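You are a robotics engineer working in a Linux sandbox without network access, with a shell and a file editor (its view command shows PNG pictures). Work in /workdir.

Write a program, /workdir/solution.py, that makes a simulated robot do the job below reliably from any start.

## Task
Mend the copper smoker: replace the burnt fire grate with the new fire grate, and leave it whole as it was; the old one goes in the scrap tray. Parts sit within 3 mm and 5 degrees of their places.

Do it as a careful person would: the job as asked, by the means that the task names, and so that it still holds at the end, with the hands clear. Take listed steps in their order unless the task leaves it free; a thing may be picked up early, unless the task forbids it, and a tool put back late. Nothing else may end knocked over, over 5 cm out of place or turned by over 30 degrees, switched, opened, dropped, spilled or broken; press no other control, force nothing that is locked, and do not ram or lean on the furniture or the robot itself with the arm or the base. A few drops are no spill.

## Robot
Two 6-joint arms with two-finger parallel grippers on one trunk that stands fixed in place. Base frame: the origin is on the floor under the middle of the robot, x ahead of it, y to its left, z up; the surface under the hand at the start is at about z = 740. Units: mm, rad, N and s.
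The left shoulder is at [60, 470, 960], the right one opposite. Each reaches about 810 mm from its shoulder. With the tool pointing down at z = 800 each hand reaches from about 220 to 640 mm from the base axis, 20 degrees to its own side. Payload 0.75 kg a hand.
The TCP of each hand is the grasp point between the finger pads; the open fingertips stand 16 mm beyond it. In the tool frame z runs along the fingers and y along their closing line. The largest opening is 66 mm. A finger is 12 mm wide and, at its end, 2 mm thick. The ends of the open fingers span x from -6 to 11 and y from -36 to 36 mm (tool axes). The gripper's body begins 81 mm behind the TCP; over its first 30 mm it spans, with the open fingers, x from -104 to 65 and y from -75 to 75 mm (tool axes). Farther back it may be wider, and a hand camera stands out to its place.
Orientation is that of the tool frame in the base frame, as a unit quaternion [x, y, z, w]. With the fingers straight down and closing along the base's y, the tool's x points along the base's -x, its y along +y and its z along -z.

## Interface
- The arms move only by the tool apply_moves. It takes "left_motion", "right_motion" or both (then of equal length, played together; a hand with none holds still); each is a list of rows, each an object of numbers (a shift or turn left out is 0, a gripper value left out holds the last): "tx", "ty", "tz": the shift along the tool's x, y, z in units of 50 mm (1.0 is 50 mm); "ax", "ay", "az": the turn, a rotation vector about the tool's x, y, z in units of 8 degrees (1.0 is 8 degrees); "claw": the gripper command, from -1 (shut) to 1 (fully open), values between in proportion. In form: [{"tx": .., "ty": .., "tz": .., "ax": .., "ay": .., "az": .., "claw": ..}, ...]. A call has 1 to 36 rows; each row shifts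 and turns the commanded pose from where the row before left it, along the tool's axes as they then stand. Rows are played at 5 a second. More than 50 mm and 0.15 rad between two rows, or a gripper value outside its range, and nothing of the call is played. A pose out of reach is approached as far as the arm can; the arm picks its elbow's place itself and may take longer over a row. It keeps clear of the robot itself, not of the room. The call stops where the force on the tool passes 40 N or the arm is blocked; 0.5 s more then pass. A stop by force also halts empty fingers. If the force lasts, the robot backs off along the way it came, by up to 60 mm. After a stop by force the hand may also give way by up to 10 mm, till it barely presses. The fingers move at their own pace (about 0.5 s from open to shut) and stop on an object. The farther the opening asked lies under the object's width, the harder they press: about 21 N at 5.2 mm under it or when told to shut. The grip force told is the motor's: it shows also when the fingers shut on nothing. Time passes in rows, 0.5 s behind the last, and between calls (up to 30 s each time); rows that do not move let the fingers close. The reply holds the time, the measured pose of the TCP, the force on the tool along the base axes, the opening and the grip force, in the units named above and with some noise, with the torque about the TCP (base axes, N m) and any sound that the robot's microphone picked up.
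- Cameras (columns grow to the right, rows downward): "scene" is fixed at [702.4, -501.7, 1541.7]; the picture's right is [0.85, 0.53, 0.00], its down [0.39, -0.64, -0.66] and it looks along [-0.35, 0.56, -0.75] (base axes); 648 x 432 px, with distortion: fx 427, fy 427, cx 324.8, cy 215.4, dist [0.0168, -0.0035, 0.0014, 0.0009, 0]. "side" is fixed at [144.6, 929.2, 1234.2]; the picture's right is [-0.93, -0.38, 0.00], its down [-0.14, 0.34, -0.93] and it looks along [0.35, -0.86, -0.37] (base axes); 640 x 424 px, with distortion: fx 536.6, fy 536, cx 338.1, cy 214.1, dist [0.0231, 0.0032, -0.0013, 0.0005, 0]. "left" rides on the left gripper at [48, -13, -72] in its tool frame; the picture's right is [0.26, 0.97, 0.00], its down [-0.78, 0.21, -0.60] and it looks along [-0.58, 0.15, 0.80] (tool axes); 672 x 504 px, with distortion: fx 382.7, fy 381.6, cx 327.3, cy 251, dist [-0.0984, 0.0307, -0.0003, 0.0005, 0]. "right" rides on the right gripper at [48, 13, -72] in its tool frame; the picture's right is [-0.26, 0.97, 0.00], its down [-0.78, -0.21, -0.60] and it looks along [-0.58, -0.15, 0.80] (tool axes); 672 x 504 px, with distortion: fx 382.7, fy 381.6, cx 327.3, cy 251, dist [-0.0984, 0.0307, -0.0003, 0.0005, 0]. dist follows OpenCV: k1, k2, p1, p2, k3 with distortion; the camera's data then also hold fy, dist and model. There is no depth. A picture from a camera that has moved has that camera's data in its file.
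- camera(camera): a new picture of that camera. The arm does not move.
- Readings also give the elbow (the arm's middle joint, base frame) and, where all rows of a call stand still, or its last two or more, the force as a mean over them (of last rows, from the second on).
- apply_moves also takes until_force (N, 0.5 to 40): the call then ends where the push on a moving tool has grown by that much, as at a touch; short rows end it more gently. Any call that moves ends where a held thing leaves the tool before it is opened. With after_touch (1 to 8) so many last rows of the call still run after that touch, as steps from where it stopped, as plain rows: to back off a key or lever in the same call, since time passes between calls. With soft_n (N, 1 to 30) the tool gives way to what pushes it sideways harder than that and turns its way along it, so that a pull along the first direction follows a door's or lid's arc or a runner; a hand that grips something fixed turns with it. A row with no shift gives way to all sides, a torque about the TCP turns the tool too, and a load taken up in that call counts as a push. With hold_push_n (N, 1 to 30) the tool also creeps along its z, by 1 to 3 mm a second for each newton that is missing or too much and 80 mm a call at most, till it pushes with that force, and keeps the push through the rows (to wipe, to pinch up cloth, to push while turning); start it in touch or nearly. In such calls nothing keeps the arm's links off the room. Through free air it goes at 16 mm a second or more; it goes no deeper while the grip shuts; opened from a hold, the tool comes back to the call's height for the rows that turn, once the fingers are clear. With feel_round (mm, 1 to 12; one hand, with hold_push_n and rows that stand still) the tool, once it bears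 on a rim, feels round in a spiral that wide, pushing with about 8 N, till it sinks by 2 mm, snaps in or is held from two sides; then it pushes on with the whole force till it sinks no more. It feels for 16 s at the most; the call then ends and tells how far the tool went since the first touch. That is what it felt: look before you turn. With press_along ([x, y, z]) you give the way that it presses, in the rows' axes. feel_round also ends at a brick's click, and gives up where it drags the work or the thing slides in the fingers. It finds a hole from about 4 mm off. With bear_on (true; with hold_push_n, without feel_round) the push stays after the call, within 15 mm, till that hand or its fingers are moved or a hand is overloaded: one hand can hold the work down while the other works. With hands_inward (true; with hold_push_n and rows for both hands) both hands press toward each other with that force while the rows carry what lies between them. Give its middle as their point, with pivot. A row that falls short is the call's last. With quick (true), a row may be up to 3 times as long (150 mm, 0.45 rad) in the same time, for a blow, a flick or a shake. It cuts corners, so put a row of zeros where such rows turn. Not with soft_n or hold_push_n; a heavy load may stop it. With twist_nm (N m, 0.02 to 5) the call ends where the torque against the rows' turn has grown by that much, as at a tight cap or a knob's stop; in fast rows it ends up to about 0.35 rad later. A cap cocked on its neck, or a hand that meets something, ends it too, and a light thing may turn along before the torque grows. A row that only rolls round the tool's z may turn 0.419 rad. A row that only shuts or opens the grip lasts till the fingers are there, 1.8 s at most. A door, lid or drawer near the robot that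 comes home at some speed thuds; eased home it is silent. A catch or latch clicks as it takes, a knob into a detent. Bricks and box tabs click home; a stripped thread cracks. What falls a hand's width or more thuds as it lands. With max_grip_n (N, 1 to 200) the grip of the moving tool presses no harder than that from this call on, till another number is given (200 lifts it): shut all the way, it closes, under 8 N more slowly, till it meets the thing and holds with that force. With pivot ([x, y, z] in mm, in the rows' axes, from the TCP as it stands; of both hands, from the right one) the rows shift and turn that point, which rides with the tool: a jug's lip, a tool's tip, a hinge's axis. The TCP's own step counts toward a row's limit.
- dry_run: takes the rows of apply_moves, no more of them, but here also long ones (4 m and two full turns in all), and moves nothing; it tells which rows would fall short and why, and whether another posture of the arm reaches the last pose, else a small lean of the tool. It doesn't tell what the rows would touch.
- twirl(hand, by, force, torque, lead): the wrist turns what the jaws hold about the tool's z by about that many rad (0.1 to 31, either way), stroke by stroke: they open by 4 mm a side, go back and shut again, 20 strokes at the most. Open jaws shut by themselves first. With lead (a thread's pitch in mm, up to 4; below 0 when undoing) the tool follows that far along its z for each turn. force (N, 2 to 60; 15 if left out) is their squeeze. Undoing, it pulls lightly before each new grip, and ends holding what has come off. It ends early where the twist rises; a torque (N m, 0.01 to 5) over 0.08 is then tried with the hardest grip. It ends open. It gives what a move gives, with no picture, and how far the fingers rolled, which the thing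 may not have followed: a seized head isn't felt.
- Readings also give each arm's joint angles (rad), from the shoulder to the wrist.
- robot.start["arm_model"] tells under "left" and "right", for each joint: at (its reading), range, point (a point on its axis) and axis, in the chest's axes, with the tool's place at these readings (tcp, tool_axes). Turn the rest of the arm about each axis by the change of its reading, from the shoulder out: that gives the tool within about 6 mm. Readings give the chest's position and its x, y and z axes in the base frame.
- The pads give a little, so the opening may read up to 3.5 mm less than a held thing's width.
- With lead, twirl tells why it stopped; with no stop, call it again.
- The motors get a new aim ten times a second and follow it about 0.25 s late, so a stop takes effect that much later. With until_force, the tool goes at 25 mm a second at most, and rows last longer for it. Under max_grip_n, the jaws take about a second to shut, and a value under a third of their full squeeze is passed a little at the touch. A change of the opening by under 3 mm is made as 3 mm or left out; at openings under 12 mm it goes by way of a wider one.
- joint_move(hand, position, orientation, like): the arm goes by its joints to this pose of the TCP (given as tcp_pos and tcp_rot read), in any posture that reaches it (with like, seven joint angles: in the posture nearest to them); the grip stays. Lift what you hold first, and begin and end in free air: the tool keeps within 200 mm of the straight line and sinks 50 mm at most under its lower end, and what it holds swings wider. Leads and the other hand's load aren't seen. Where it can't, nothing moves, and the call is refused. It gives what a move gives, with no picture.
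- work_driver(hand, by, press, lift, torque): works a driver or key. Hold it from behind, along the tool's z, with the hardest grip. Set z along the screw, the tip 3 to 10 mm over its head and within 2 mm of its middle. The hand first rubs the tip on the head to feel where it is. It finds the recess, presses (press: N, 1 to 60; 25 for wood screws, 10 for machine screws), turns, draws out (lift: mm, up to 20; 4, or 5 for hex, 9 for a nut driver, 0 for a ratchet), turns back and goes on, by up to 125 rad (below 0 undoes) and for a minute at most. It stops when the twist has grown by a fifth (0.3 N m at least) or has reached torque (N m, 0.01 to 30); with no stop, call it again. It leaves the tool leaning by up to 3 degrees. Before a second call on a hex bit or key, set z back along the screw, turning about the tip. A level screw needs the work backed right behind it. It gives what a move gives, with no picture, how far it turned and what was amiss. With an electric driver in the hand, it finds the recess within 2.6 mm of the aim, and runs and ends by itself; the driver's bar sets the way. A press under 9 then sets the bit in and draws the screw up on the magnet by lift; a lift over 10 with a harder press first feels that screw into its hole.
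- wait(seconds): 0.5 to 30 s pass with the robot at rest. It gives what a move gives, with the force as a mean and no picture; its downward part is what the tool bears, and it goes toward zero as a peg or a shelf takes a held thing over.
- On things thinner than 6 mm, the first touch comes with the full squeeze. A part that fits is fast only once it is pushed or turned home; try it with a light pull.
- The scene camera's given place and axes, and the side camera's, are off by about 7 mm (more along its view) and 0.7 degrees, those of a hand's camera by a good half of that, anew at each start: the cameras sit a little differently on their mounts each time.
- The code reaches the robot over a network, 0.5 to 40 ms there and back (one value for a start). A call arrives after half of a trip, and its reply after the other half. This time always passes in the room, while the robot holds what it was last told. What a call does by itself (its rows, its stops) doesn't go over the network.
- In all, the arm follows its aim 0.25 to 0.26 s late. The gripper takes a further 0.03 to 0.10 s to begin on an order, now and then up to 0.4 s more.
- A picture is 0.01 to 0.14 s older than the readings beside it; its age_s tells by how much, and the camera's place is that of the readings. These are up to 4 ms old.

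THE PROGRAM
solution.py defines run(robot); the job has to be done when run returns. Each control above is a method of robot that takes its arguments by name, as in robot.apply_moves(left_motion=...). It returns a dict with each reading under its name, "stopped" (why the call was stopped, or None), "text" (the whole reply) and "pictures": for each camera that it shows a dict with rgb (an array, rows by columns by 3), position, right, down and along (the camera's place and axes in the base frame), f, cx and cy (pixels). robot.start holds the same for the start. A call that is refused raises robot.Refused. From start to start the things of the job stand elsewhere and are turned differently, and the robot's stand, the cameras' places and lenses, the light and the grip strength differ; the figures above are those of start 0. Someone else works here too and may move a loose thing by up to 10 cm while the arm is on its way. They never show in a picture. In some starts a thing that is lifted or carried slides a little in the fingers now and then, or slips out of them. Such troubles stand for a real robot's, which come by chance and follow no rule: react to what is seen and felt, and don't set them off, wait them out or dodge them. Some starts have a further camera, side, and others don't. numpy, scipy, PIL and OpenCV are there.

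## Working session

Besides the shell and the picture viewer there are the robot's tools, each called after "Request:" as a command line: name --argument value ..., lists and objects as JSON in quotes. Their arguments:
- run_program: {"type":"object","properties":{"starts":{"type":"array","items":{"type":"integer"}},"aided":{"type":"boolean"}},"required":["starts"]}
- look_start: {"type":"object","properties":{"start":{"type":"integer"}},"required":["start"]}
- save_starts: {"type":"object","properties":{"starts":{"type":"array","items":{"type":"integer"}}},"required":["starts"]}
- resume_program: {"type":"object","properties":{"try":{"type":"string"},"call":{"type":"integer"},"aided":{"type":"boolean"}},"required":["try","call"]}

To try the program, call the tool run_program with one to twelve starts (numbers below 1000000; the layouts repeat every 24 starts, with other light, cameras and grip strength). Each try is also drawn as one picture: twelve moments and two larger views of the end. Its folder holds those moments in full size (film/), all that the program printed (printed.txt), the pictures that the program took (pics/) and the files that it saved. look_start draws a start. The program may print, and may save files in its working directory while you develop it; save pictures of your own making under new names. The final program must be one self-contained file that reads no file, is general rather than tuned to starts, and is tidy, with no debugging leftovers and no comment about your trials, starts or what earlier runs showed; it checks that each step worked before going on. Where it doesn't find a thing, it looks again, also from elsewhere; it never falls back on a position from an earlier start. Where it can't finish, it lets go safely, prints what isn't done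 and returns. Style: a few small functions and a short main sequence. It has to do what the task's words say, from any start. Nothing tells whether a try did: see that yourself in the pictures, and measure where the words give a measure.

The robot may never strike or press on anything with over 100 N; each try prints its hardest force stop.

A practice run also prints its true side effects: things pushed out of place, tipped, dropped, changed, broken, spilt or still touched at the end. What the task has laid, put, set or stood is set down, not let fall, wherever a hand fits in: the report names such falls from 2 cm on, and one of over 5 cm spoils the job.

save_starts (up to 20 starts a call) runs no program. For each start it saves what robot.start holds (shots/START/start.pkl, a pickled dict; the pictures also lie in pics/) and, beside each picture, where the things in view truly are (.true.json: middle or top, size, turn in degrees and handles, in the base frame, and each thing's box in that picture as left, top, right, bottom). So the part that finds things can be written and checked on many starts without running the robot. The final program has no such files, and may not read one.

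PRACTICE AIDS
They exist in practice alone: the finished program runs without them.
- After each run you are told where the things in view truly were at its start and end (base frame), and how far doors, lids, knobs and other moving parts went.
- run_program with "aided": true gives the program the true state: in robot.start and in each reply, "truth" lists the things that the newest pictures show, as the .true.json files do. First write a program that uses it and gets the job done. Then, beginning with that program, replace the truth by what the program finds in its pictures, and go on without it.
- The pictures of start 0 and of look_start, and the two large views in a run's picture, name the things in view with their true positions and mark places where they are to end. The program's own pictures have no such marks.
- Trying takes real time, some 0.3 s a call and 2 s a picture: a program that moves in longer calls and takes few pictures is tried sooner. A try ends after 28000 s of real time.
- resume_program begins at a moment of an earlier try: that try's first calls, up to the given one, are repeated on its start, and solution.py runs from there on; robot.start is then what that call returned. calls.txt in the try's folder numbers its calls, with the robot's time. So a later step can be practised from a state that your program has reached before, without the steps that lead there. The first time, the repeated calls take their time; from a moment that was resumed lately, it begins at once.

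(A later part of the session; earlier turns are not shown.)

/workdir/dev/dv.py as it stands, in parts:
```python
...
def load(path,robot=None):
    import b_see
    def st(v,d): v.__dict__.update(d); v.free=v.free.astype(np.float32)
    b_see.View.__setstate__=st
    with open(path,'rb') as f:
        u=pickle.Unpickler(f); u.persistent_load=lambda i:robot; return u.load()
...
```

```bash
cd /workdir/dev; cat a_kin.py b_see.py c_cal.py
```

```text
import cv2
import numpy as np
from scipy.spatial.transform import Rotation

TABLE = 740.0
UP = np.array([0.0, 0.0, 1.0])
JOINTS = [0, 1, 3, 4, 5, 6]


# ---------------------------------------------------------------- geometry

def turn(vector):
    return Rotation.from_rotvec(vector).as_matrix()


def turn_of(matrix):
    return Rotation.from_matrix(matrix).as_rotvec()


def unit(v):
    return v / (np.linalg.norm(v, axis=-1, keepdims=True) + 1e-12)


def frame(position, axes=np.eye(3)):
    """A 4x4 pose; the axes are made exactly orthonormal."""
    u, _, v = np.linalg.svd(np.asarray(axes, float))
    pose = np.eye(4)
    pose[:3, :3], pose[:3, 3] = u @ v, position
    return pose


def carry(pose, points):
    return np.asarray(points, float) @ pose[:3, :3].T + pose[:3, 3]


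def shifted(pose, shift):
    return frame(pose[:3, 3] + shift, pose[:3, :3])


def nudged(pose, step):
    """The pose shifted by step[:3] and turned about its own origin by step[3:], in base axes."""
    return frame(pose[:3, 3] + step[:3], turn(step[3:]) @ pose[:3, :3])


def gap(a, b):
    """The step that takes pose b to pose a."""
    return np.r_[a[:3, 3] - b[:3, 3], turn_of(a[:3, :3] @ b[:3, :3].T)]


def hand_axes(heading, lean=0.0):
    """Tool axes: fingers down, leaning toward the heading, and closing level across it."""
    return turn(UP * heading) @ turn([0, -lean, 0]) @ np.diag([-1.0, 1.0, -1.0])


class Chain:
    """The nominal kinematics of one arm."""

    def __init__(self, model, chest):
        self.at = np.array(model["at"])[JOINTS]
        self.range = np.array(model["range"])[JOINTS]
        self.points = carry(chest, np.array(model["point"])[JOINTS])
        self.axes = unit(np.array(model["axis"])[JOINTS]) @ chest[:3, :3].T
        self.tool = chest @ frame(model["tcp"], np.transpose(model["tool_axes"]))
        self.shoulder = self.points[1]

    def forward(self, q):
        """The tool's pose and its Jacobian at these joint angles."""
        pose, points, axes = np.eye(4), [], []
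        for point, axis, spin in zip(self.points, self.axes, turn(self.axes * (q - self.at)[:, None])):
            points.append(carry(pose, point))
            axes.append(pose[:3, :3] @ axis)
            link = np.eye(4)
            link[:3, :3], link[:3, 3] = spin, point - spin @ point
            pose = pose @ link
        pose = pose @ self.tool
        return pose, np.c_[np.cross(axes, pose[:3, 3] - np.array(points)), axes].T

    def inverse(self, pose, q):
        """The joint angles near q that give this pose, or None."""
        for _ in range(40):
            now, jacobian = self.forward(q)
            miss = gap(pose, now)
            if np.abs(miss[:3]).max() < 0.01 and np.abs(miss[3:]).max() < 1e-4:
                return q
            step = np.linalg.lstsq(jacobian, miss, rcond=None)[0]
            q = q + step * min(1, 0.4 / np.abs(step).max())
        return None
from a_kin import *


# ---------------------------------------------------------------- pictures

def camera_pose(picture):
    return frame(picture["position"], np.transpose([picture["right"], picture["down"], picture["along"]]))


def sample(image, pixels):
    """The image's values at these pixels; zero outside it."""
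    flat = np.zeros((-(-pixels[..., 0].size // 1024) * 1024, 2), np.float32)
    flat[:pixels[..., 0].size] = pixels.reshape(-1, 2)
    values = cv2.remap(image, flat.reshape(-1, 1024, 2), None, cv2.INTER_LINEAR)
    return values.reshape((len(flat),) + image.shape[2:])[:pixels[..., 0].size].reshape(pixels.shape[:-1] + image.shape[2:])


class View:
    """A picture with its lens and the pose of its camera."""

    def __init__(self, picture, pose):
        self.rgb, self.pose, self.slopes = picture["rgb"], pose, {}
        self.focal = np.array([picture["f"], picture.get("fy", picture["f"])])
        self.middle = np.array([picture["cx"], picture["cy"]])
        self.dist = np.array(picture.get("dist", np.zeros(5)), float)
        self.free = np.ones(self.rgb.shape[:2], np.float32)

    @property
    def eye(self):
        return self.pose[:3, 3]

    def flat(self, pixels):
        """Pixels as undistorted directions (x, y, 1) in the camera's axes."""
        bent = (np.reshape(pixels, (-1, 1, 2)) - self.middle) / self.focal
        xy = cv2.undistortPointsIter(bent, np.eye(3), self.dist, None, None, (3, 20, 1e-8))
        return np.c_[xy[:, 0], np.ones(len(xy))]

    def pixels(self, points):
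        local = (points - self.eye) @ self.pose[:3, :3]
        x, y = np.moveaxis(np.clip(local[..., :2] / np.maximum(local[..., 2:], 1e-3), -2, 2), -1, 0)
        k1, k2, p1, p2, k3 = self.dist
        r = x * x + y * y
        gain = 1 + r * (k1 + r * (k2 + r * k3))
        bent = [x * gain + 2 * p1 * x * y + p2 * (r + 2 * x * x), y * gain + 2 * p2 * x * y + p1 * (r + 2 * y * y)]
        return np.stack(bent, -1) * self.focal + self.middle

    def outline(self, points, tangents):
        """Pixels of points on an edge, and the directions across the edge there."""
        pixels = self.pixels(points)
        return pixels, unit(self.pixels(points + 0.1 * tangents) - pixels)[..., ::-1] * [-1, 1]

    def contrast(self, pixels, across, blur):
        """How steeply the colour changes at these pixels in these directions."""
        if blur not in self.slopes:
            soft = cv2.GaussianBlur(np.log(self.rgb.astype(np.float32) + 10), (0, 0), blur)
            self.slopes[blur] = [cv2.Sobel(soft, -1, *d, scale=blur * 0.3) for d in ((1, 0), (0, 1))]
        gx, gy = (sample(g, pixels) for g in self.slopes[blur])
        return np.linalg.norm(gx * across[..., :1] + gy * across[..., 1:], axis=-1)

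    def evidence(self, points, tangents, blur):
        """From 0 to 1: how well the picture shows an edge at each of these points."""
        pixels, across = self.outline(points, tangents)
        sharp = self.contrast(pixels, across, blur) - 1.5 * self.contrast(pixels, across[..., ::-1] * [-1, 1], blur)
        free = sample(self.free, pixels)
        return np.clip(sharp / 0.15, 0, 1) * free, free

    def edges(self, points, tangents, reach):
        """For each point: the pixel of the best edge within reach, the direction across it and a weight."""
        pixels, across = self.outline(points, tangents)
        steps = np.arange(-reach, reach + 0.1, 0.5)
        line = pixels[:, None] + steps[:, None] * across[:, None]
        power = self.contrast(line, across[:, None], 1.0)
        peak = (power[:, 1:-1] >= power[:, :-2]) & (power[:, 1:-1] > power[:, 2:])
        merit = np.sqrt(power[:, 1:-1]) * peak * np.exp(-(steps[1:-1] / reach) ** 2)
        n, k = np.arange(len(pixels)), merit.argmax(1) + 1
        before, top, after = power[n, k - 1], power[n, k], power[n, k + 1]
        shift = steps[k] + np.clip(0.25 * (before - after) / (before - 2 * top + after - 1e-9), -0.25, 0.25)
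        weight = np.clip(top / 0.08 - 0.4, 0, 1) * peak[n, k - 1] * (sample(self.free, line).min(1) > 0.9)
        return pixels + shift[:, None] * across, across, weight


def fit_edges(views, edges_of, state, spread, reaches=(6, 4, 3, 2)):
    """Bends `state` till the edges that edges_of(view, state) predicts lie on those of the pictures.

    edges_of gives points and tangents in the thing's own axes, and a function from a state to the thing's pose.
    Returns the state, its covariance and the share of the visible edge points that were met."""
    start, state = np.array(state, float), np.array(state, float)
    for reach in reaches:
        misses, slopes, weights, visible = [], [], [], 0
        for view in views:
            points, tangents, pose_of = edges_of(view, state)
            if not len(points):
                continue
            pose = pose_of(state)
            found, across, weight = view.edges(carry(pose, points), tangents @ pose[:3, :3].T, reach)
            here = view.pixels(carry(pose, points))
            visible += (sample(view.free, here) > 0.9).sum()
            misses.append(((found - here) * across).sum(1))
            slopes.append(np.transpose([((view.pixels(carry(pose_of(state + d), points)) - here) * across).sum(1) / d.sum()
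                                        for d in np.diag(np.multiply(spread, 1e-3))]))
            weights.append(weight)
        if not misses:
            return state, np.diag(np.square(spread)), 0.0
        miss, slope, weight = np.concatenate(misses), np.vstack(slopes), np.concatenate(weights)
        step = np.zeros_like(state)
        for scale in (reach, reach / 2, reach / 3, reach / 4):
            trust = weight / (1 + ((miss - slope @ step) / scale) ** 2) ** 2 * 0.5
            cover = np.linalg.inv(slope.T @ (slope * trust[:, None]) + np.diag(np.power(spread, -2.0)))
            step = cover @ (slope.T @ (miss * trust) + (start - state) / np.square(spread))
        state = state + step
    return state, cover, (weight * (np.abs(miss - slope @ step) < 1.0)).sum() / max(visible, 30)


def grid(*axes):
    return np.stack(np.meshgrid(*axes, indexing="ij"), -1).reshape(-1, len(axes))


def finger_edges():
    """Points and tangents along the outline of the open fingers, in the tool's axes."""
    lines = [((0.7, 33, 16), (7.5, 33, 16), 12), ((-1.7, 33.2, 13.5), (-16.5, 37.2, -29), 24), ((9.7, 36.6, 13), (15.3, 47.7, -14), 24)]
    points = np.vstack([np.linspace(a, b, n) for a, b, n in lines])
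    tangents = np.vstack([np.tile(unit(np.subtract(b, a)), (n, 1)) for a, b, n in lines])
    return np.vstack([points, points * [1, -1, 1]]), np.vstack([tangents, tangents * [1, -1, 1]])


def camera_seat(pictures, mount):
    """Where the hand's camera truly sits, from the open fingers in its pictures."""
    view = View({**pictures[0], "rgb": np.median([p["rgb"] for p in pictures], axis=0)}, mount)
    points, tangents = finger_edges()
    shifts = grid(np.arange(-12, 13, 1.5), np.arange(-12, 13, 1.5), np.arange(-14, 15, 2.0))
    shift = shifts[view.evidence(points + shifts[:, None], tangents, 3.0)[0].sum(1).argmax()]
    state, _, share = fit_edges([view], lambda v, s: (points, tangents, lambda s: nudged(np.eye(4), s)),
                                np.r_[shift, 0, 0, 0], [5, 5, 5, 0.003, 0.003, 0.003], (8, 5, 3, 2))
    return np.linalg.inv(nudged(np.eye(4), state)) @ mount, share


def finger_shadow(view, tool, width):
    """Marks the part of a hand camera's picture that the fingers hide."""
    shape = np.array([(-2, -1, 17.5), (10.5, -1, 17.5), (10.5, 3.5, 17.5), (-2, 3.5, 17.5), (-26, 4, -52), (25, -1, -52),
                      (22, 22, -28), (-18, 22, -28), (25, 45, -52), (-26, 45, -52)])
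    ends = np.vstack([np.linspace(a, b, 9) for a in shape for b in shape])
    for side in (-1, 1):
        pixels = view.pixels(carry(tool, (ends + [0, width / 2, 0]) * [1, side, 1]))
        cv2.fillConvexPoly(view.free, cv2.convexHull(np.int32(pixels)), 0)
from b_see import *


# ---------------------------------------------------------------- calibration


class Build:
    """How an arm truly is: joint offsets, sag under its weight and the camera's seat."""
    SPREAD = np.r_[np.radians([1, 1.5, 1.5, 3, 3, 3]), [0.3] * 3, np.radians([0.3] * 3), np.radians([1, 1]), 2]

    def __init__(self, chain, mount):
        self.chain, self.seat, self.error = chain, mount, np.zeros(len(self.SPREAD))

    def offsets(self, q, error):
        jacobian = self.chain.forward(q)[1]
        levers = jacobian[2, 1:3] / 500
        return error[:6] + np.r_[0, error[12:14] * levers, 0, 0, 0]

    def tool(self, q, error=None):
        error = self.error if error is None else error
        return shifted(self.chain.forward(q + self.offsets(q, error))[0], UP * error[14])

    def mount(self, error=None):
        return nudged(np.eye(4), (self.error if error is None else error)[6:12]) @ self.seat

    def camera(self, q, error=None):
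        return self.tool(q, error) @ self.mount(error)

    def camera_slopes(self, q):
        here = self.camera(q)
        return np.transpose([gap(self.camera(q, self.error + d), here) / d.sum()
                             for d in np.diag(self.SPREAD * 1e-3)])


def features(view):
    grey = cv2.cvtColor(view.rgb, cv2.COLOR_RGB2GRAY)
    keys, codes = cv2.SIFT_create(1200, contrastThreshold=0.012, edgeThreshold=12).detectAndCompute(grey, np.uint8(view.free))
    return view.flat(np.array([k.pt for k in keys]) - 0.25), np.sqrt(codes / codes.sum(1, keepdims=True))


def matches(a, b):
    """Index pairs of the features that two views share."""
    likeness = a.codes @ b.codes.T
    best = likeness.argmax(1)
    second, first = np.sqrt(np.maximum(2 - 2 * np.partition(likeness, -2, axis=1)[:, -2:], 0)).T
    i = np.flatnonzero((first < 0.75 * second) & (likeness.argmax(0)[best] == np.arange(len(best))))
    if len(i) < 12:
        return []
    keep = cv2.findEssentialMat(a.spots[i, :2], b.spots[best[i], :2], np.eye(3), cv2.USAC_FAST, 0.999, 0.002)[1]
    return [] if keep is None or keep.sum() < 12 else [(k, best[k]) for k in i[keep[:, 0] > 0]]


def landmarks(views):
    """Points seen in several views: their places, and for each sighting the view, point and direction."""
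    from scipy.sparse import coo_matrix
    from scipy.sparse.csgraph import connected_components
    first = np.cumsum([0] + [len(v.spots) for v in views])
    links = np.array([(first[i] + m, first[j] + n) for i in range(len(views)) for j in range(i)
                      for m, n in matches(views[i], views[j])])
    label = connected_components(coo_matrix((np.ones(len(links)), links.T), (first[-1],) * 2), directed=False)[1]
    seen_by = np.repeat(np.arange(len(views)), np.diff(first))
    spots = np.vstack([v.spots for v in views])
    poses = np.array([v.pose for v in views])
    rays = unit(np.einsum("nij,nj->ni", poses[seen_by, :3, :3], spots))
    places, sightings = [], []
    for track in np.flatnonzero(np.bincount(label) >= 3):
        k = np.flatnonzero(label == track)
        eyes = poses[seen_by[k], :3, 3]
        across = np.eye(3) - rays[k, :, None] * rays[k, None, :]
        if len(set(seen_by[k])) < len(k) or np.linalg.eigvalsh(across.mean(0))[0] < 0.003:
            continue
        place = np.linalg.solve(across.sum(0), np.einsum("nij,nj->i", across, eyes))
        if place[2] > TABLE - 80 and (unit(place - eyes) * rays[k]).sum(1).min() > np.cos(0.12):
            sightings += [(seen_by[n], len(places), *spots[n, :2]) for n in k]
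            places.append(place)
    sightings = np.array(sightings)
    return np.array(places), sightings[:, 0].astype(int), sightings[:, 1].astype(int), sightings[:, 2:]


def on_table(places):
    """Which landmarks lie in the widest level plane near the table's height."""
    near = np.abs(places[:, 2] - TABLE) < 20
    area = near / (np.linalg.norm(places[:, None] - places, axis=2) < 40).sum(1)
    a, b, c = places[np.random.default_rng(0).choice(len(places), (3, 3000), p=area / area.sum())]
    normals = unit(np.cross(b - a, c - a))
    inside = np.abs(normals @ places.T - (normals * a).sum(1)[:, None]) < 1.5
    return inside[np.argmax(inside @ area * (np.abs(normals[:, 2]) > 0.9995))] & near


def calibrate(views, builds, verbose=False):
    """Bundle adjustment of the arms' errors on the landmarks; returns the landmarks and the typical miss."""
    places, by, of, seen = landmarks(views)
    n, size = len(views), len(Build.SPREAD)
    play = np.zeros((n, 6))
    spread = np.r_[np.tile(Build.SPREAD, len(builds)), np.tile([0.4] * 3 + [0.001] * 3, n)]
    level = np.zeros(len(places), bool)
    for sweep in range(24):
        if sweep in (0, 3, 8):
            chain = np.zeros((6 * n, len(spread)))
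            chain[:, size * len(builds):] = np.eye(6 * n)
            for i, view in enumerate(views):
                k = builds.index(view.build) * size
                chain[6 * i:6 * i + 6, k:k + size] = view.build.camera_slopes(view.q)
        if sweep in (10, 15, 20):
            level = on_table(places)
        poses = np.array([nudged(v.build.camera(v.q), p) for v, p in zip(views, play)])
        reach, axes = places[of] - poses[by, :3, 3], poses[by, :3, :3]
        local = np.einsum("ni,nij->nj", reach, axes)
        miss = (local[:, :2] / local[:, 2:] - seen) * 380
        weight = 1 / np.sqrt(1 + (miss ** 2).sum(1) / max(0.4, 12 * 0.65 ** sweep) ** 2) / 0.4
        slope = np.concatenate([np.tile(np.eye(2), (len(of), 1, 1)), -local[:, :2, None] / local[:, 2:, None]], 2)
        d_place = slope @ axes.transpose(0, 2, 1) * (380 * weight / local[:, 2])[:, None, None]
        d_pose = np.zeros((len(of), 2, n, 6))
        d_pose[np.arange(len(of)), :, by] = np.concatenate([-d_place, np.cross(d_place, reach[:, None])], 2)
        d_pose, error = d_pose.reshape(len(of), 2, -1), miss * weight[:, None]
        own, mixed, pull = np.tile(np.eye(3) * 1e-5, (len(places), 1, 1)), np.zeros((len(places), 3, 6 * n)), np.zeros_like(places)
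        np.add.at(own, of, d_place.transpose(0, 2, 1) @ d_place)
        np.add.at(mixed, of, d_place.transpose(0, 2, 1) @ d_pose)
        np.add.at(pull, of, np.einsum("nij,ni->nj", d_place, error))
        own[level, 2, 2] += 2
        pull[level, 2] += 2 * (places[level, 2] - TABLE)
        follow, drift = np.linalg.solve(own, mixed), np.linalg.solve(own, pull[..., None])[..., 0]
        d_pose, mixed = d_pose.reshape(-1, 6 * n), mixed.reshape(-1, 6 * n)
        stiffness = d_pose.T @ d_pose - mixed.T @ follow.reshape(-1, 6 * n)
        force = d_pose.T @ error.ravel() - mixed.T @ drift.ravel()
        state = np.r_[np.concatenate([b.error for b in builds]), play.ravel()]
        step = -np.linalg.solve(chain.T @ stiffness @ chain + np.diag(spread ** -2.0), chain.T @ force + state / spread ** 2)
        for k, build in enumerate(builds):
            build.error = build.error + step[k * size:(k + 1) * size]
        play += step[size * len(builds):].reshape(n, 6)
        places -= drift + follow @ (chain @ step)
    for view, p in zip(views, play):
        view.pose = nudged(view.build.camera(view.q), p)
    if verbose:
        print('pts', len(places), 'level', level.sum(), 'miss', np.median(np.linalg.norm(miss, axis=1)), 'play', play[:, :3].std(0), np.degrees(play[:, 3:].std(0)), np.bincount(by))
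        calibrate.play=play
    return places, np.median(np.linalg.norm(miss, axis=1))
```

```bash
cd /workdir/dev; cat d_arm.py e_part.py f_table.py
```

```text
from c_cal import *


# ---------------------------------------------------------------- arms

LOG = []
STRETCHED = 0.42


class Trouble(Exception):
    """A step that did not work."""


def between(a, b, share):
    return nudged(a, gap(b, a) * share)


class Friction:
    """How far each joint trails its aim when it runs either way; learnt as the arm moves."""

    def __init__(self):
        self.state = np.radians([[0, 0.22], [-1.0, 0.9], [-0.22, 0.4], [0, 0.18], [0, 0.35], [0, 0.25]])
        self.cover = np.array([np.diag(np.square([w, w]) * 0.2) for w in self.state[:, 1]])

    @property
    def band(self):
        return self.state[:, 0] + np.array([[-1], [1]]) * self.state[:, 1]

    def learn(self, lag, way, travel):
        for j, (_, width) in enumerate(self.state):
            self.cover[j] += np.diag([0.06, 0.02]) * width ** 2 * (0.1 + travel)
            if way[j]:
                row = np.array([1, way[j]])
                gain = self.cover[j] @ row / (row @ self.cover[j] @ row + 0.0015 ** 2)
                self.state[j] += gain * np.clip(lag[j] - row @ self.state[j], -0.01, 0.01)
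                self.cover[j] -= np.outer(gain, row @ self.cover[j])
        self.state[:, 1] = np.maximum(self.state[:, 1], 0.001)


class Arm:
    """One arm, moved in true coordinates. It tracks the pose last commanded, `aim`."""

    def __init__(self, robot, side):
        self.robot, self.side, self.sign = robot, side, 1 if side == "left" else -1
        start = robot.start
        self.chain = Chain(start["arm_model"][side], frame(start["chest position"], np.transpose(start["chest axes"])))
        self.note(start)
        self.mount = np.linalg.inv(self.reading) @ camera_pose(start["pictures"][side])
        self.build, self.friction = Build(self.chain, self.mount), Friction()
        self.anchor()

    def note(self, reply):
        self.reply = reply
        q = np.array(reply[self.side + "_joint angles"])[JOINTS]
        self.reading = frame(reply[self.side + "_tcp_pos"], self.chain.forward(q)[0][:3, :3])
        exact = self.chain.inverse(self.reading, q)
        self.q = q if exact is None else exact
        self.width = reply[self.side + "_gripper_width"]
        self.force = np.array(reply.get(self.side + "_mean force") or reply[self.side + "_ft_force"])

    @property
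    def pose(self):
        return self.build.tool(self.q)

    def anchor(self):
        """Commands a known pose, so that rows can be counted from it. Needs free air."""
        self.aim = self.q + self.friction.state[:, 0]
        pose = self.chain.forward(self.aim)[0]
        self.note(self.robot.joint_move(hand=self.side, position=pose[:3, 3].tolist(), like=np.insert(self.aim, 2, 0).tolist(),
                                        orientation=Rotation.from_matrix(pose[:3, :3]).as_quat().tolist()))

    def joints_for(self, pose, near=None, bend=STRETCHED):
        """The readings at which the tool truly has this pose; None if it is out of reach."""
        q = self.q if near is None else near
        true = self.chain.inverse(shifted(pose, -UP * self.build.error[14]), q)
        if true is None:
            return None
        q = true - self.build.offsets(true, self.build.error)
        inside = (q > self.chain.range[:, 0] + 0.06).all() and (q < self.chain.range[:, 1] - 0.06).all()
        return q if inside and q[2] > bend and q[4] > 0.15 else None

    def play(self, aims, claw=None, rest=1, **options):
        """Sends joint aims as rows. Returns False if the call stopped early."""
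        aims = list(aims) + [aims[-1]] * rest
        q0 = self.q
        for first in range(0, len(aims), 36):
            poses = [self.chain.forward(q)[0] for q in [self.aim] + aims[first:first + 36]]
            steps = [np.linalg.inv(a) @ b for a, b in zip(poses, poses[1:])]
            rows = [dict(zip(("tx", "ty", "tz", "ax", "ay", "az"),
                             np.r_[s[:3, 3] / 50, np.degrees(turn_of(s[:3, :3])) / 8].round(6).tolist())) for s in steps]
            if claw is not None:
                rows[0]["claw"] = float(claw)
            self.note(self.robot.apply_moves(**{self.side + "_motion": rows}, **options))
            if self.reply["stopped"]:
                self.aim = self.nearest(poses)
                return False
            self.aim = aims[first:first + 36][-1]
        LOG.append((self.side, q0, np.array(aims), self.q, self.force, self.width, self.friction.band))
        return True

    def nearest(self, poses):
        """The aim after a stop: the place on the rows' line that the tool had got to."""
        line = [between(a, b, s) for a, b in zip(poses, poses[1:]) for s in np.linspace(0, 1, 11)]
        q = self.chain.inverse(min(line, key=lambda p: np.linalg.norm(p[:3, 3] - self.reading[:3, 3])), self.q)
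        return self.q if q is None else q

    def route(self, poses, step):
        """Joint aims along straight lines through the poses, led by what friction holds back, and each joint's last way."""
        aims, q, lag, here, band = [], self.q, self.aim - self.q, self.pose, self.friction.band
        run = np.zeros(6)
        for pose in poses:
            way = gap(pose, here)
            count = int(max(np.linalg.norm(way[:3]) / step, np.linalg.norm(way[3:]) / 0.08) * 1.3) + 1
            even = np.arange(1, count + 1) / count
            for share in even - 0.3 * np.sin(2 * np.pi * even) / (2 * np.pi):
                ahead = self.joints_for(between(here, pose, share), q, min(0.3, self.q[2] - 0.05))
                if ahead is None:
                    raise Trouble(f"the {self.side} arm cannot reach {pose[:3, 3].round()}")
                lag = np.clip(lag + 10 * (ahead - q), *band)
                run = np.where(run * (ahead - q) > 0, run, 0) + ahead - q
                aims.append(ahead + lag)
                q = ahead
            here = pose
        return aims, np.sign(run) * (np.abs(run) > 0.008)

    def go(self, *poses, step=25, free=True, **options):
        before = self.q
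        aims, way = self.route(poses, step)
        done = self.play(aims, **options)
        if done and free:
            self.friction.learn(self.aim - self.q, way, np.abs(self.q - before)[1:3].sum())
        return done

    def settle(self, pose, point=(0, 0, 0), within=0.8, tries=8):
        """Creeps till a point that rides with the tool is where this pose puts it."""
        goal = self.joints_for(pose)
        for _ in range(tries):
            miss = carry(pose, point) - carry(self.pose, point)
            if np.linalg.norm(miss * [1, 1, 0.5]) < within:
                break
            short, lag, band = goal - self.q, self.aim - self.q, self.friction.band
            edge = np.where(short > 0, np.maximum(band[1] - 0.001, lag), np.minimum(band[0] + 0.001, lag))
            self.play([np.where(np.abs(short) > 0.001, goal + edge, self.aim)])
            print('   settle',miss.round(1),np.degrees(short).round(2),np.degrees(lag).round(2))
        return np.linalg.norm((carry(pose, point) - carry(self.pose, point))[:2])

    def grip(self, width, **options):
        self.play([self.aim], claw=np.clip(width / 33 - 1, -1, 1), rest=3, **options)

    def look(self):
        picture = self.robot.camera(camera=self.side)["pictures"][self.side]
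        return self.view_of(picture, self.q, self.width)

    def view_of(self, picture, near, width):
        q = self.chain.inverse(camera_pose(picture) @ np.linalg.inv(self.mount), near)
        q = near if q is None else q
        view = View(picture, self.build.camera(q))
        view.build, view.q, view.tool = self.build, q, self.build.tool(q)
        finger_shadow(view, view.tool, width)
        return view

    def bearing(self, point):
        x, y = np.asarray(point)[:2] - self.chain.shoulder[:2]
        return np.arctan2(y, x)

    def around(self, reach, bearing, height, heading=0, lean=0, roll=0):
        """A pose given from the shoulder, in mm and degrees; bearing and heading count toward the other arm."""
        bearing, heading, lean, roll = np.radians([-self.sign * bearing, -self.sign * (bearing + heading), lean, self.sign * roll])
        place = self.chain.shoulder[:2] + reach * np.array([np.cos(bearing), np.sin(bearing)])
        return frame([*place, height], hand_axes(heading, lean) @ turn([roll, 0, 0]))

    def retire(self):
        self.go(self.around(300, 12, 1090))


SURVEY = [(290, -8, 1075, -15, -22, 0), (370, 4, 1060, 15, -2, 8), (330, 22, 1070, -35, -16, 0), (370, 30, 1050, 45, -14, 14),
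          (320, 50, 1080, -30, -22, -10), (420, 55, 1045, -50, -6, 12), (400, 62, 1040, 5, -20, -14), (470, 45, 1060, 30, 0, 0),
          (440, 35, 1050, -25, -8, 0), (300, 40, 1045, 15, -4, 10), (390, 22, 1090, 75, -8, -12), (310, 45, 1130, -5, -18, 0)]


def survey(arms):
    """Looks over the table with both hands and learns from the pictures how the arms truly are."""
    views = []
    for arm, other in (arms, arms[::-1]):
        other.retire()
        shots = []
        for place in SURVEY:
            arm.go(arm.around(*place), step=30, rest=2)
            shots.append((arm.robot.camera(camera=arm.side)["pictures"][arm.side], arm.q, arm.reading))
        mounts = np.array([np.linalg.inv(reading) @ camera_pose(picture) for picture, _, reading in shots]).mean(0)
        arm.mount = frame(mounts[:3, 3], mounts[:3, :3])
        arm.build.seat, share = camera_seat([picture for picture, _, _ in shots], arm.mount)
        print('seat',share,gap(arm.build.seat,arm.mount).round(3))
        views += [arm.view_of(picture, q, arm.width) for picture, q, _ in shots]
    for view in views:
        view.spots, view.codes = features(view)
    places, miss = calibrate(views, [arm.build for arm in arms], True)
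    return views, places
from d_arm import *


# ---------------------------------------------------------------- round parts

class Thing:
    """Something round about its own z, which starts at its foot.

    `outline` runs round its wall as (radius, height); `rings` are the circles that show as edges."""

    def __init__(self, name, outline, rings):
        self.name, self.outline, self.rings = name, np.array(outline, float), np.array(rings, float)
        self.radius, self.height = self.outline.max(0)
        self.pose = None

    @property
    def place(self):
        return self.pose[:3, 3]

    def hides(self, points, eye):
        """Which of these points its wall hides from the eye; all in its own axes."""
        (r0, z0), (r1, z1) = self.outline[:-1].T, self.outline[1:].T
        z1 = np.where(z1 == z0, z0 - 0.05, z1)
        slope, ray = (r1 - r0) / (z1 - z0), eye - points
        wall, rise = r0 + slope * (points[:, 2:] - z0), slope * ray[:, 2:]
        a = (ray[:, :2] ** 2).sum(1, keepdims=True) - rise ** 2
        b = (ray[:, :2] * points[:, :2]).sum(1, keepdims=True) - rise * wall
        spare = b * b - a * ((points[:, :2] ** 2).sum(1, keepdims=True) - wall ** 2)
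        t = (np.array([-1, 1])[:, None, None] * np.sqrt(np.abs(spare)) - b) / (a + 1e-12)
        along = (points[:, 2:] + t * ray[:, 2:] - z0) / (z1 - z0)
        far = t * np.linalg.norm(ray, axis=1, keepdims=True) > 1.0
        return ((spare > 0) & far & (t < 1) & (along >= 0) & (along <= 1)).any((0, 2))

    def edges(self, pose, eye, others=(), pitch=3.0):
        """Points and tangents, in its own axes, of the rings and side lines that the eye sees when it has this pose."""
        own = carry(np.linalg.inv(pose), eye)
        points, tangents, clear = [], [], []
        for r, z in self.rings:
            angle = np.linspace(0, 2 * np.pi, int((r * 3 + 50) / pitch), endpoint=False)
            out = np.c_[np.cos(angle), np.sin(angle), 0 * angle]
            points.append(out * r + UP * z), tangents.append(np.cross(UP, out)), clear.append(0 * out)
        for (r0, z0), (r1, z1) in zip(self.outline, self.outline[1:]):
            cosine = (r0 + (own[2] - z0) * (r1 - r0) / max(z1 - z0, 1e-6)) / np.hypot(*own[:2])
            if z1 - z0 > 8 and abs(cosine) < 1:
                for angle in np.arctan2(own[1], own[0]) + np.arccos(cosine) * np.array([-1, 1]):
                    out = np.array([np.cos(angle), np.sin(angle), 0])
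                    line = np.linspace(out * r0 + UP * z0, out * r1 + UP * z1, int((z1 - z0) / pitch / 1.5) + 3)[1:-1]
                    points.append(line), tangents.append(0 * line + unit(out * (r1 - r0) + UP * (z1 - z0))), clear.append(0 * line + out * 0.3)
        points, tangents = np.vstack(points), np.vstack(tangents)
        hidden = self.hides(points + np.vstack(clear), own)
        for other in others:
            into = np.linalg.inv(other.pose)
            hidden |= other.hides(carry(into @ pose, points), carry(into, eye))
        return points[~hidden], tangents[~hidden]

    def fit(self, views, start, spread, others=(), reaches=(3, 2, 2)):
        """The pose near `start` that matches the pictures best, and the share of its edges that they show."""
        def pose_of(state):
            return start @ nudged(np.eye(4), np.r_[state, 0])

        state, self.cover, share = fit_edges(views, lambda v, s: (*self.edges(pose_of(s), v.eye, others), pose_of), np.zeros(5), spread, reaches)
        return pose_of(state), share

    def likeness(self, views, pose, shifts, step, others=()):
        """How well the pictures show it at each of these shifts from the pose, which lie `step` apart."""
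        shown, seen = np.zeros(len(shifts)), np.zeros(len(shifts))
        tiles = np.unique(np.round(shifts / 70), axis=0, return_inverse=True)[1].ravel()
        for tile in range(tiles.max() + 1):
            k = tiles == tile
            middle = shifts[k].mean(0)
            for view in views:
                if not sample(view.free, view.pixels(carry(pose, self.rings[:, 1:] * UP) + middle + np.array([[[0, 0, 0]], [[40, 0, 0]], [[-40, 0, 0]], [[0, 40, 0]], [[0, -40, 0]]]))).any():
                    continue
                points, tangents = self.edges(shifted(pose, middle), view.eye, others, 3 + step)
                if len(points):
                    points = carry(pose, points)
                    scale = view.focal[0] / np.linalg.norm(points + middle - view.eye, axis=1).mean()
                    blur = 1.5 ** np.clip(np.round(np.log(0.45 * step * scale) / np.log(1.5)), 0, 4)
                    evidence, free = view.evidence(points + shifts[k, None], tangents @ pose[:3, :3].T, blur)
                    shown[k] += evidence.sum(1)
                    seen[k] += free.sum(1)
        return shown / (seen + 0.25 * seen.max() + 1)

    def search(self, views, pose, reach, others=(), tries=5):
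        """Looks for it upright within `reach` (x, y) of this pose. Returns the best pose and its share."""
        shifts, found = np.zeros((1, 3)), []
        if max(reach) > 6:
            shifts = grid(np.arange(-reach[0], reach[0] + 1, 4), np.arange(-reach[1], reach[1] + 1, 4), [0])
            shifts = shifts[np.argsort(-self.likeness(views, pose, shifts, 4, others))]
        while len(shifts) and len(found) < tries:
            near = shifts[0] + grid(np.arange(-6, 6.1, 1), np.arange(-6, 6.1, 1), [-2, 0, 2])
            best = near[self.likeness(views, pose, near, 1, others).argmax()]
            found.append(self.fit(views, shifted(pose, best), [2, 2, 1, 0.003, 0.003], others))
            shifts = shifts[np.linalg.norm(shifts - shifts[0], axis=1) > 12]
        self.found = found
        return max(found, key=lambda f: f[1])


def make_things():
    grate = [(39.1, 17.5), (39.1, 19.5), (2.9, 19.5), (2.9, 120), (6.8, 124), (6.8, 135.6), (3.9, 140), (0, 140)]
    return dict(
        body=Thing("body", [(51, 0), (51, 4), (42.2, 4), (42.2, 93), (51, 93), (51, 95.7), (42.2, 95.7), (42.2, 103), (45.9, 103), (45.9, 107.5),
                            (42.2, 107.5), (42.2, 120), (40.3, 120), (40.3, 4), (0, 4)], [(40.3, 120), (42.2, 120), (45.9, 107.5), (51, 95.7)]),
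        old=Thing("burnt grate", grate, [(39.1, 19.5), (6.8, 124), (6.8, 135.6), (3.9, 140)]),
        new=Thing("new grate", grate, [(39.1, 19.5), (6.8, 124), (6.8, 135.6), (3.9, 140)]),
        liner=Thing("liner", [(37.8, 0), (37.8, 112), (36, 112), (36, 0)], [(37.8, 0), (37.8, 112), (36, 112), (36, 0)]),
        fuel=Thing("fuel cartridge", [(27.8, 0), (27.8, 130), (9.7, 130), (9.7, 0)],
                   [(27.8, 0)] + [(r, 130) for r in (27.8, 25.4, 23.7, 13.5, 11.8, 9.7)]),
        screen=Thing("spark screen", [(31.9, 0), (31.9, 12), (6.9, 12), (6.9, 25.6), (5, 28), (0, 28)],
                     [(31.9, 0), (31.9, 12), (6.9, 12), (6.9, 25.6), (5, 28)]),
        top=Thing("funnel top", [(45.3, 0), (45.3, 50), (12.5, 89.6), (12.5, 114), (10.3, 114), (10.3, 89.6)],
                  [(45.3, 0), (45.3, 50), (12.5, 89.6), (12.5, 114), (10.3, 114)]))
from e_part import *


# ---------------------------------------------------------------- the table

CELL = 4
CELLS = np.stack(np.meshgrid(np.arange(100, 860, CELL), np.arange(-700, 800, CELL), indexing="ij"), -1)


def from_above(view, height):
    """The picture laid on the level plane at this height, and which of its cells it shows."""
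    points = np.concatenate([CELLS, np.full(CELLS.shape[:2] + (1,), height)], -1)
    pixels, rays = view.pixels(points), unit(points - view.eye)
    seen = (sample(view.free, pixels) > 0.99) & (rays @ view.pose[:3, 2] > 0.6) & (rays[..., 2] < -0.45)
    return sample(cv2.GaussianBlur(view.rgb, (0, 0), 1.5), pixels), seen


def bare_table(views):
    """For each cell, how far it is to the nearest one that is not bare table."""
    votes, count = np.zeros(CELLS.shape[:2]), np.zeros(CELLS.shape[:2])
    for view in views:
        colour, seen = from_above(view, TABLE)
        shade = np.log(cv2.medianBlur(colour, 5) + 5.0)
        usual = shade[seen & (shade[..., 1] >= np.median(shade[seen][:, 1]))]
        shade -= np.median(usual, axis=0)
        votes += seen & (np.ptp(shade, axis=2) < 0.1) & (np.abs(shade[..., 1]) < 0.3)
        count += seen
    return cv2.distanceTransform(np.uint8(votes > 0.3 * count), cv2.DIST_L2, 5) * CELL


def find_tray(views):
    """The middle of the red tray's floor, its turn, and how much of it was seen to be red."""
    votes, count = np.zeros(CELLS.shape[:2], np.float32), np.zeros(CELLS.shape[:2], np.float32)
    for view in views:
        colour, seen = from_above(view, TABLE + 25)
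        red, green, blue = np.moveaxis(colour.astype(float), -1, 0)
        votes += seen * np.where((red > 1.25 * green + 3) & (green - blue < 0.2 * (red - green)), 1, -1)
        count += seen
    votes /= np.maximum(count, 1)
    square = np.stack(np.meshgrid(*[np.arange(-30, 31) * CELL] * 2, indexing="ij"), -1)
    best = (-np.inf,)
    for angle in np.radians(np.arange(0, 180, 5)):
        inside = np.float32((np.abs(square @ turn(UP * angle)[:2, :2]) < [95, 65]).all(-1))
        score = cv2.GaussianBlur(cv2.filter2D(votes, -1, inside / inside.sum()), (0, 0), 1)
        best = max(best, (score.max(), angle, *CELLS.reshape(-1, 2)[score.argmax()]))
    return frame([*best[2:], TABLE + 4], turn(UP * best[1])), best[0]
```

```bash
cd /workdir/dev; cat dv.py mock.py meas.py t_find.py t_tab.py
```

```text
"""dev harness: counting/logging robot proxy, checkpoints"""
import pickle, os, time, sys
import numpy as np
np.set_printoptions(suppress=True,linewidth=200,precision=2)
class Proxy:
    def __init__(s,robot,n=0):
        s.r=robot; s.n=n; s.start=robot.start; s.Refused=robot.Refused; s.truth={}; s.upd(robot.start); s.last=None
    def upd(s,r):
        for t in r.get('truth') or []:
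            if 'centre' in t: s.truth[t['name']]=t
    def __getattr__(s,name):
        f=getattr(s.r,name)
        def g(**k):
            r=f(**k)
            if name!='dry_run': s.n+=1
            s.upd(r); s.last=r
            extra={a:b for a,b in r.items() if not a.startswith(('left','right','chest','text','clock','pictures','truth','stopped','taken'))}
            if r.get('stopped') or extra or 'short' in r['text']: print('  !!',s.n,r.get('stopped'),extra,[l for l in r['text'].split('\n') if 'short' in l])
            return r
        return g
class P(pickle.Pickler):
    def persistent_id(s,o): return 'robot' if isinstance(o,Proxy) else None
def dump(o,path):
    import b_see
    b_see.View.__getstate__=lambda v:{**v.__dict__,'slopes':{},'free':v.free.astype(np.uint8),'codes':None}
    with open(path,'wb') as f: P(f).dump(o)
def load(path,robot=None):
    import b_see
    def st(v,d): v.__dict__.update(d); v.free=v.free.astype(np.float32)
    b_see.View.__setstate__=st
    with open(path,'rb') as f:
        u=pickle.Unpickler(f); u.persistent_load=lambda i:robot; return u.load()
def checkpoint(robot,state):
    dump((robot.n,robot.truth,state),f'ck{robot.n}.pkl'); print('CHECKPOINT',os.getcwd(),robot.n)
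def resume(robot,path):
    robot=Proxy(robot); robot.n,robot.truth,state=load(path,robot); return robot,state
def st(arm,tag='',goal=None):
    from a_kin import gap,turn_of
    p=arm.pose
    print(arm.robot.n,tag,arm.side,p[:3,3].round(1),'' if goal is None else gap(p,goal)*[1,1,1,57.3,57.3,57.3],'F',arm.force,'w',arm.width,arm.reply[arm.side+'_grasp_force'],'t',arm.reply['clock'])
"""kinematic stand-in for the robot (no pictures)"""
import pickle
from d_arm import *
class Mock:
    class Refused(Exception): pass
    def __init__(s,n):
        s.start=pickle.load(open(f'/workdir/shots/{n}/start.pkl','rb')); s.r={k:v for k,v in s.start.items()}; s.r['stopped']=None; s.arms={}; s.n=0
def mock_arms(n):
    m=Mock(n)
    def play(self,aims,claw=None,rest=1,**k):
        self.aim=aims[-1]; self.q=self.aim-self.friction.state[:,0]; self.path=getattr(self,'path',[])+list(aims); return True
    Arm.play=play; Arm.anchor=lambda s:setattr(s,'aim',s.q); Friction.learn=lambda *a:None
    arms=Arm(m,'left'),Arm(m,'right')
    for a in arms: a.friction.state*=0
    return arms
from d_arm import *
from dv import *
from scipy.ndimage import maximum_filter
def LV(run): return load(f'/workdir/runs/{run}_start4/V.pkl')
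SV,places,T0=load('/workdir/runs/006_start4/survey.pkl')
A=np.linspace(0,2*np.pi,90,endpoint=False); RING=np.c_[np.cos(A),np.sin(A),0*A]; TAN=np.c_[-np.sin(A),np.cos(A),0*A]
def circ(views,x,y,z,r,sp=(3,3,3,2),reach=(5,3,2,2)):
    def eo(v,s):
        def po(s):
            P=np.diag([s[3],s[3],1,1.]); P[:3,3]=s[:3]; return P
        return RING,TAN,po
    s,c,sh=fit_edges(views,eo,[x,y,z,r],sp,reach); return s,np.sqrt(np.diag(c)),sh
def rz(views,c,r0,r1,z0,z1,n=12):
    rs=np.arange(r0,r1,.25); zs=np.arange(z0,z1,.5)
    G=grid(rs,zs); P=RING[None,::2]*G[:,:1,None]+np.c_[np.tile(c,(len(G),1)),G[:,1]][:,None]
    E=0;W=0
    for v in views:
        px,ac=v.outline(P,TAN[::2]); f=sample(v.free,px); E=E+(np.sqrt(np.clip(v.contrast(px,ac,0.8)/.3,0,1))*f).sum(1); W=W+f.sum(1)
    E=(E/np.maximum(W,1)).reshape(len(rs),len(zs))
    pk=np.argwhere(E==maximum_filter(E,(5,7))); pk=sorted(pk,key=lambda p:-E[tuple(p)])[:n]
    print('  '.join(f'r{rs[i]:.2f} z{zs[j]:.1f} ({E[i,j]:.2f})' for i,j in pk))
    return E
def draw(v,circles,c,up=2,box=None):
    im=cv2.resize(v.rgb[...,::-1],None,fx=up,fy=up,interpolation=cv2.INTER_CUBIC)
    for r,z in circles:
        for p in v.pixels(RING*r+[*c,z]): cv2.circle(im,tuple(np.int32((p+.5)*up-.5+.5)),1,(0,255,0),-1)
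    return im
def prof(v,c,z0,z1,R=58,s=6,gain=1.6):
    """silhouette-rectified picture: column = signed radius (tangent point), row = z"""
    d=v.eye[:2]-c; D=np.linalg.norm(d); u=d/D; w=np.array([-u[1],u[0]])
    r=np.arange(-R,R,1/s); z=np.arange(z1,z0,-1/s)
    xy=c+np.outer(r*r/D,u)+np.outer(r*np.sqrt(1-(r/D)**2),w)
    P=np.concatenate([np.tile(xy,(len(z),1,1)),np.tile(z[:,None,None],(1,len(r),1))],2)
    px=v.pixels(P).astype(np.float32); im=cv2.remap(v.rgb,px,None,cv2.INTER_CUBIC)
    im=np.clip(im*gain,0,255).astype(np.uint8)[...,::-1].copy()
    for zz in range(int(np.ceil(z0/10))*10,z1,10):
        y=int((z1-zz)*s); cv2.putText(im,str(zz),(0,y),0,.4,(0,255,255))
        for rr in range(-50,51,10): cv2.circle(im,(int((rr+R)*s),y),1,(0,255,0),-1)
    return im
from e_part import *
def overlay(v,th,pose,others=(),up=3,size=None):
    pts,_=th.edges(pose,v.eye,others,2.0); px=v.pixels(carry(pose,pts))
    ok=(px[:,0]>0)&(px[:,0]<672)&(px[:,1]>0)&(px[:,1]<504)
    if not ok.any(): return np.zeros((size or 600,size or 600,3),np.uint8)
    lo=px[ok].min(0)-10; hi=px[ok].max(0)+10; c=(lo+hi)/2; h=max(hi-lo)/2; size=size or 600; s=size/2/h
    M=np.array([[s,0,size/2-s*c[0]],[0,s,size/2-s*c[1]]])
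    im=cv2.warpAffine(np.uint8(255*(v.rgb[...,::-1]/255.)**.75),M,(size,size),flags=cv2.INTER_CUBIC)
    fr=sample(v.free,px)
    for p,f in zip(px,fr): cv2.circle(im,tuple(np.int32(np.round(M@[*p,1]))),1,(0,255,0) if f>.9 else (0,0,255),-1)
    return im
def sheet(ims,cols,path='/workdir/v/m1.png'):
    ims=list(ims)+[ims[0]*0]*(-len(ims)%cols)
    cv2.imwrite(path,np.vstack([np.hstack(ims[i:i+cols]) for i in range(0,len(ims),cols)]))
import sys,time,glob
from e_part import *
from dv import *
for d in sys.argv[1:]:
    V,pl,T=load(d+'/survey.pkl'); th=make_things(); out=d[-8:]
    for k,n,z in (('top','smoker funnel top',848),('new','new fire grate',740)):
        t=time.time(); p,sh=th[k].search(V[::2],frame([460,50,z]),(260,400)); t=time.time()-t
        others=sorted([f[1] for f in th[k].found])[::-1]
        q,sh2=th[k].fit(V,p,[3,3,3,.03,.03])
        out+=f" | {k} err {(q[:3,3]-[*T[n]['centre'][:2],z]).round(1)} tilt {np.degrees(q[:2,2]).round(2)} sh {sh:.2f} 2nd {others[1]:.2f} rank {np.argmax([f[1] for f in th[k].found])} t {t:.1f}"
    print(out,flush=True)
import sys,time,glob
from f_table import *
from dv import *
ims=[]
for d in sorted(glob.glob('runs/013_start*')):
    V,pl,T=load(d+'/survey.pkl'); t=time.time(); b=bare_table(V); t1=time.time(); p,s=find_tray(V)
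    print(d[-8:],(p[:2,3]-T['scrap tray']['centre'][:2]).round(),round((np.degrees(np.arctan2(p[1,0],p[0,0]))+90-T['scrap tray']['yaw']+90)%180-90),round(s,2),round(t1-t,1),round(time.time()-t1,1))
    A=[from_above(v,TABLE) for v in V]; im=np.ma.median(np.ma.array([a[0] for a in A],mask=[np.repeat(~a[1][...,None],3,2) for a in A]),axis=0).filled(0).astype(np.uint8)[...,::-1].copy()
    im[b>0,1]=np.minimum(im[b>0,1].astype(int)+30,255); im[b>60,0]//=2
    for q in pl[pl[:,2]>752]: cv2.circle(im,(int((q[1]+700)/4),int((q[0]-100)/4)),1,(255,0,int(np.clip(q[2]-750,0,255))),-1)
    ims.append(cv2.resize(im[::-1,::-1],None,fx=1.6,fy=1.6))
cv2.imwrite('/workdir/v/m1.png',np.vstack([np.hstack(ims[i:i+3]) for i in range(0,12,3)]))
```

View /workdir/start0/pics/000_scene.png

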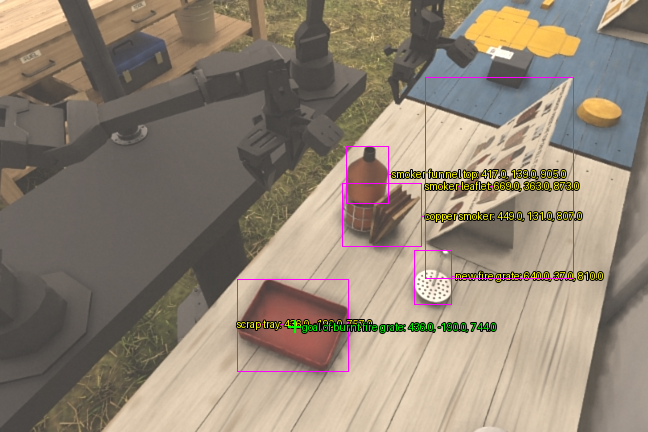

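```bash
cd /workdir; ls runs/011_start4 runs/011_start4/pics runs/011_start4/film; cat runs/011_start4/printed.txt | head -60; python3 - <<'E'
import json
print(json.dumps(json.load(open('shots/0/pics/'+[f for f in __import__('os').listdir('shots/0/pics') if 'scene' in f and 'true' in f][0])))[:3000])
E
```

```text
runs/011_start4:
LOG.pkl
V.pkl
calls.txt
ck192.pkl
ck216.pkl
film
film.png
pics
printed.txt
solution.py

runs/011_start4/film:
00_202s.png
01_213s.png
02_225s.png
03_225s.png
04_238s.png
05_252s.png
06_266s.png
07_282s.png
08_301s.png
09_301s.png
10_319s.png
11_319s.png

runs/011_start4/pics:
204_left.json
204_left.png
208_left.json
208_left.png
214_left.json
214_left.png
216_left.json
216_left.png
217_right.json
217_right.png
219_left.json
219_left.png
221_left.json
221_left.png
228_left.json
228_left.png
230_left.json
230_left.png
232_right.json
232_right.png
234_right.json
234_right.png
235_left.json
235_left.png
237_right.json
237_right.png
244_left.json
244_left.png
246_left.json
246_left.png
247_right.json
247_right.png
249_left.json
249_left.png
251_left.json
251_left.png
254_left.json
254_left.png
171  left [ 359.8  394.8 1024.5] [ 0.78  1.99  4.46  0.13 -0.49 -0.19] F [ 8.4 -2.8  1.9] w 1.5 17.5 t 255.9
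172  left [358.9 393.5 877.9] [-0.13  0.7  -2.1  -0.06  0.26  0.22] F [ 0.6 -1.7  4.4] w 1.5 17.5 t 258.3
173  left [359.5 394.4 865.4] [ 0.48  1.56  0.36  0.28  0.11 -0.17] F [ 0.6 -0.2  3.8] w 1.5 17.2 t 259.8
175  left [360.3 390.8 857.9] [ 1.23 -2.02  5.87 -0.33 -0.97  0.02] F [-0.9 -0.5 17.5] w 1.2 15.0 t 262.3
177  left [359.2 392.7 904.2] [ 0.9   1.03  2.69 -0.26 -0.76 -0.04] F [ 1.7 -1.  -6.3] w 20.2 0.0 t 265.9
    {'firliner': ([354.0, 430.0, 796.0], 0)}
180  left [366.3 161.4 979.5] [-1.94  0.65  0.66 -0.06 -0.34  0.01] F [-8.2 10.1 -4. ] w 66.0 0.1 t 272.2
    {'copsmoker': ([396.0, 161.0, 808.0], 0), 'firgrate': ([363.0, 160.0, 814.0], 0)}
188  left [369.3 160.5 885.4] [ 1.01 -0.15  1.4  -0.23 -0.25  0.07] F [ 1.4 -1.5  4.1] w 30.2 0.1 t 282.1
   settle [-1.   0.1 -1.4] [ 0.07  0.18  0.01  0.02  0.15 -0.01] [ 0.18 -0.26  0.28  0.09 -0.39  0.11]
   settle [ 0.4 -1.2  0.6] [ 0.03  0.   -0.13  0.13 -0.11 -0.05] [ 0.21 -0.26  0.15  0.2   0.1   0.07]
   settle [-0.6  1.   0. ] [-0.04 -0.16  0.25  0.02 -0.03  0.04] [ 0.14 -0.42 -0.41  0.26 -0.4   0.17]
CHECKPOINT /workdir/runs/011_start4 192
193  left [367.8 160.3 883.4]  F [ 2.97 -3.66 -0.23] w 12.5 33.1 t 286.4
    {'copsmoker': ([396.0, 161.0, 808.0], 0), 'firgrate': ([362.0, 160.0, 814.0], 0)}
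195  left [367.4 160.5 951.3] [-0.42  0.26 -2.04  0.12  0.13  0.04] F [ 0.1  0.2 -6. ] w 12.5 32.4 t 291.0
    {'copsmoker': ([396.0, 161.0, 808.0], 0), 'firgrate': ([362.0, 160.0, 882.0], 0)}
197  left [ 368.4  159.1 1040.6] [ 1.04 -1.41 -0.72  0.08  0.08 -0.15] F [-0.3 -0.1 -5.6] w 12.5 33.0 t 294.8
    {'copsmoker': ([396.0, 161.0, 808.0], 0), 'firgrate': ([363.0, 159.0, 972.0], 0)}
200  left [ 329.8  227.4 1098.4] [-3.19  0.06 -1.6   0.38  0.06 -0.42] F [ 7.2 -7.1  2.6] w 12.5 32.7 t 296.8
202  left [505.1 280.2 899.7] [ 1.38  1.8  -0.29 -0.19  0.21  0.55] F [ 2.1 -0.3  3.8] w 12.5 33.1 t 301.4
203  left [506.4 280.1 879.6] [ 2.77  1.73  3.58 -0.33 -0.54 -0.07] F [-0.5  0.4  7.1] w 12.5 33.4 t 304.3
205  left [505.  280.5 931.8] [-1.21 -0.23 -5.1   0.23  0.65 -0.22] F [ 0.5  0.  -5.7] w 40.5 0.1 t 308.1
    {'copsmoker': ([396.0, 161.0, 808.0], 0), 'firgrate': ([503.0, 280.0, 810.0], 0)}
208  left [ 367.1  161.1 1000.3] [-1.06  0.32  1.47 -0.07  0.07  0.02] F [-9.9 10.  -3.8] w 66.0 0.0 t 312.7
    {'copsmoker': ([396.0, 161.0, 808.0], 0), 'firgrate': ([503.0, 280.0, 810.0], 0)}
{'name': 'copper smoker', 'centre': [396.0, 161.0, 808.0], 'size': [169.0, 102.0, 135.0], 'yaw': 3.0, 'tilt': 0, 'foot_top_z': [740.0, 875.0]}
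CHECKPOINT /workdir/runs/011_start4 216
{"time_s": 0.0, "things": [{"name": "copper smoker", "centre": [449.0, 131.0, 807.0], "size": [169.0, 102.0, 135.0], "yaw": -14.0, "tilt": 0, "foot_top_z": [740.0, 875.0], "box": [342, 183, 421, 246]}, {"name": "new fire grate", "centre": [640.0, 37.0, 810.0], "size": [78.0, 78.0, 140.0], "yaw": -177.0, "tilt": 0, "foot_top_z": [740.0, 880.0], "box": [414, 250, 451, 304]}, {"name": "smoker funnel top", "centre": [417.0, 139.0, 905.0], "size": [91.0, 91.0, 114.0], "yaw": -14.0, "tilt": 0, "foot_top_z": [848.0, 962.0], "box": [346, 146, 388, 203]}, {"name": "scrap tray", "top": [436.0, -190.0, 744.0], "size": [120.0, 180.0], "yaw": -81.0}, {"name": "scrap tray", "centre": [436.0, -190.0, 757.0], "size": [130.0, 190.0, 35.0], "yaw": -81.0, "tilt": 0, "foot_top_z": [740.0, 775.0], "box": [237, 279, 348, 371]}, {"name": "smoker leaflet", "centre": [669.0, 363.0, 873.0], "size": [420.0, 193.0, 265.0], "yaw": -88.0, "tilt": 0, "foot_top_z": [740.0, 1005.0], "box": [425, 77, 573, 278]}]}
```

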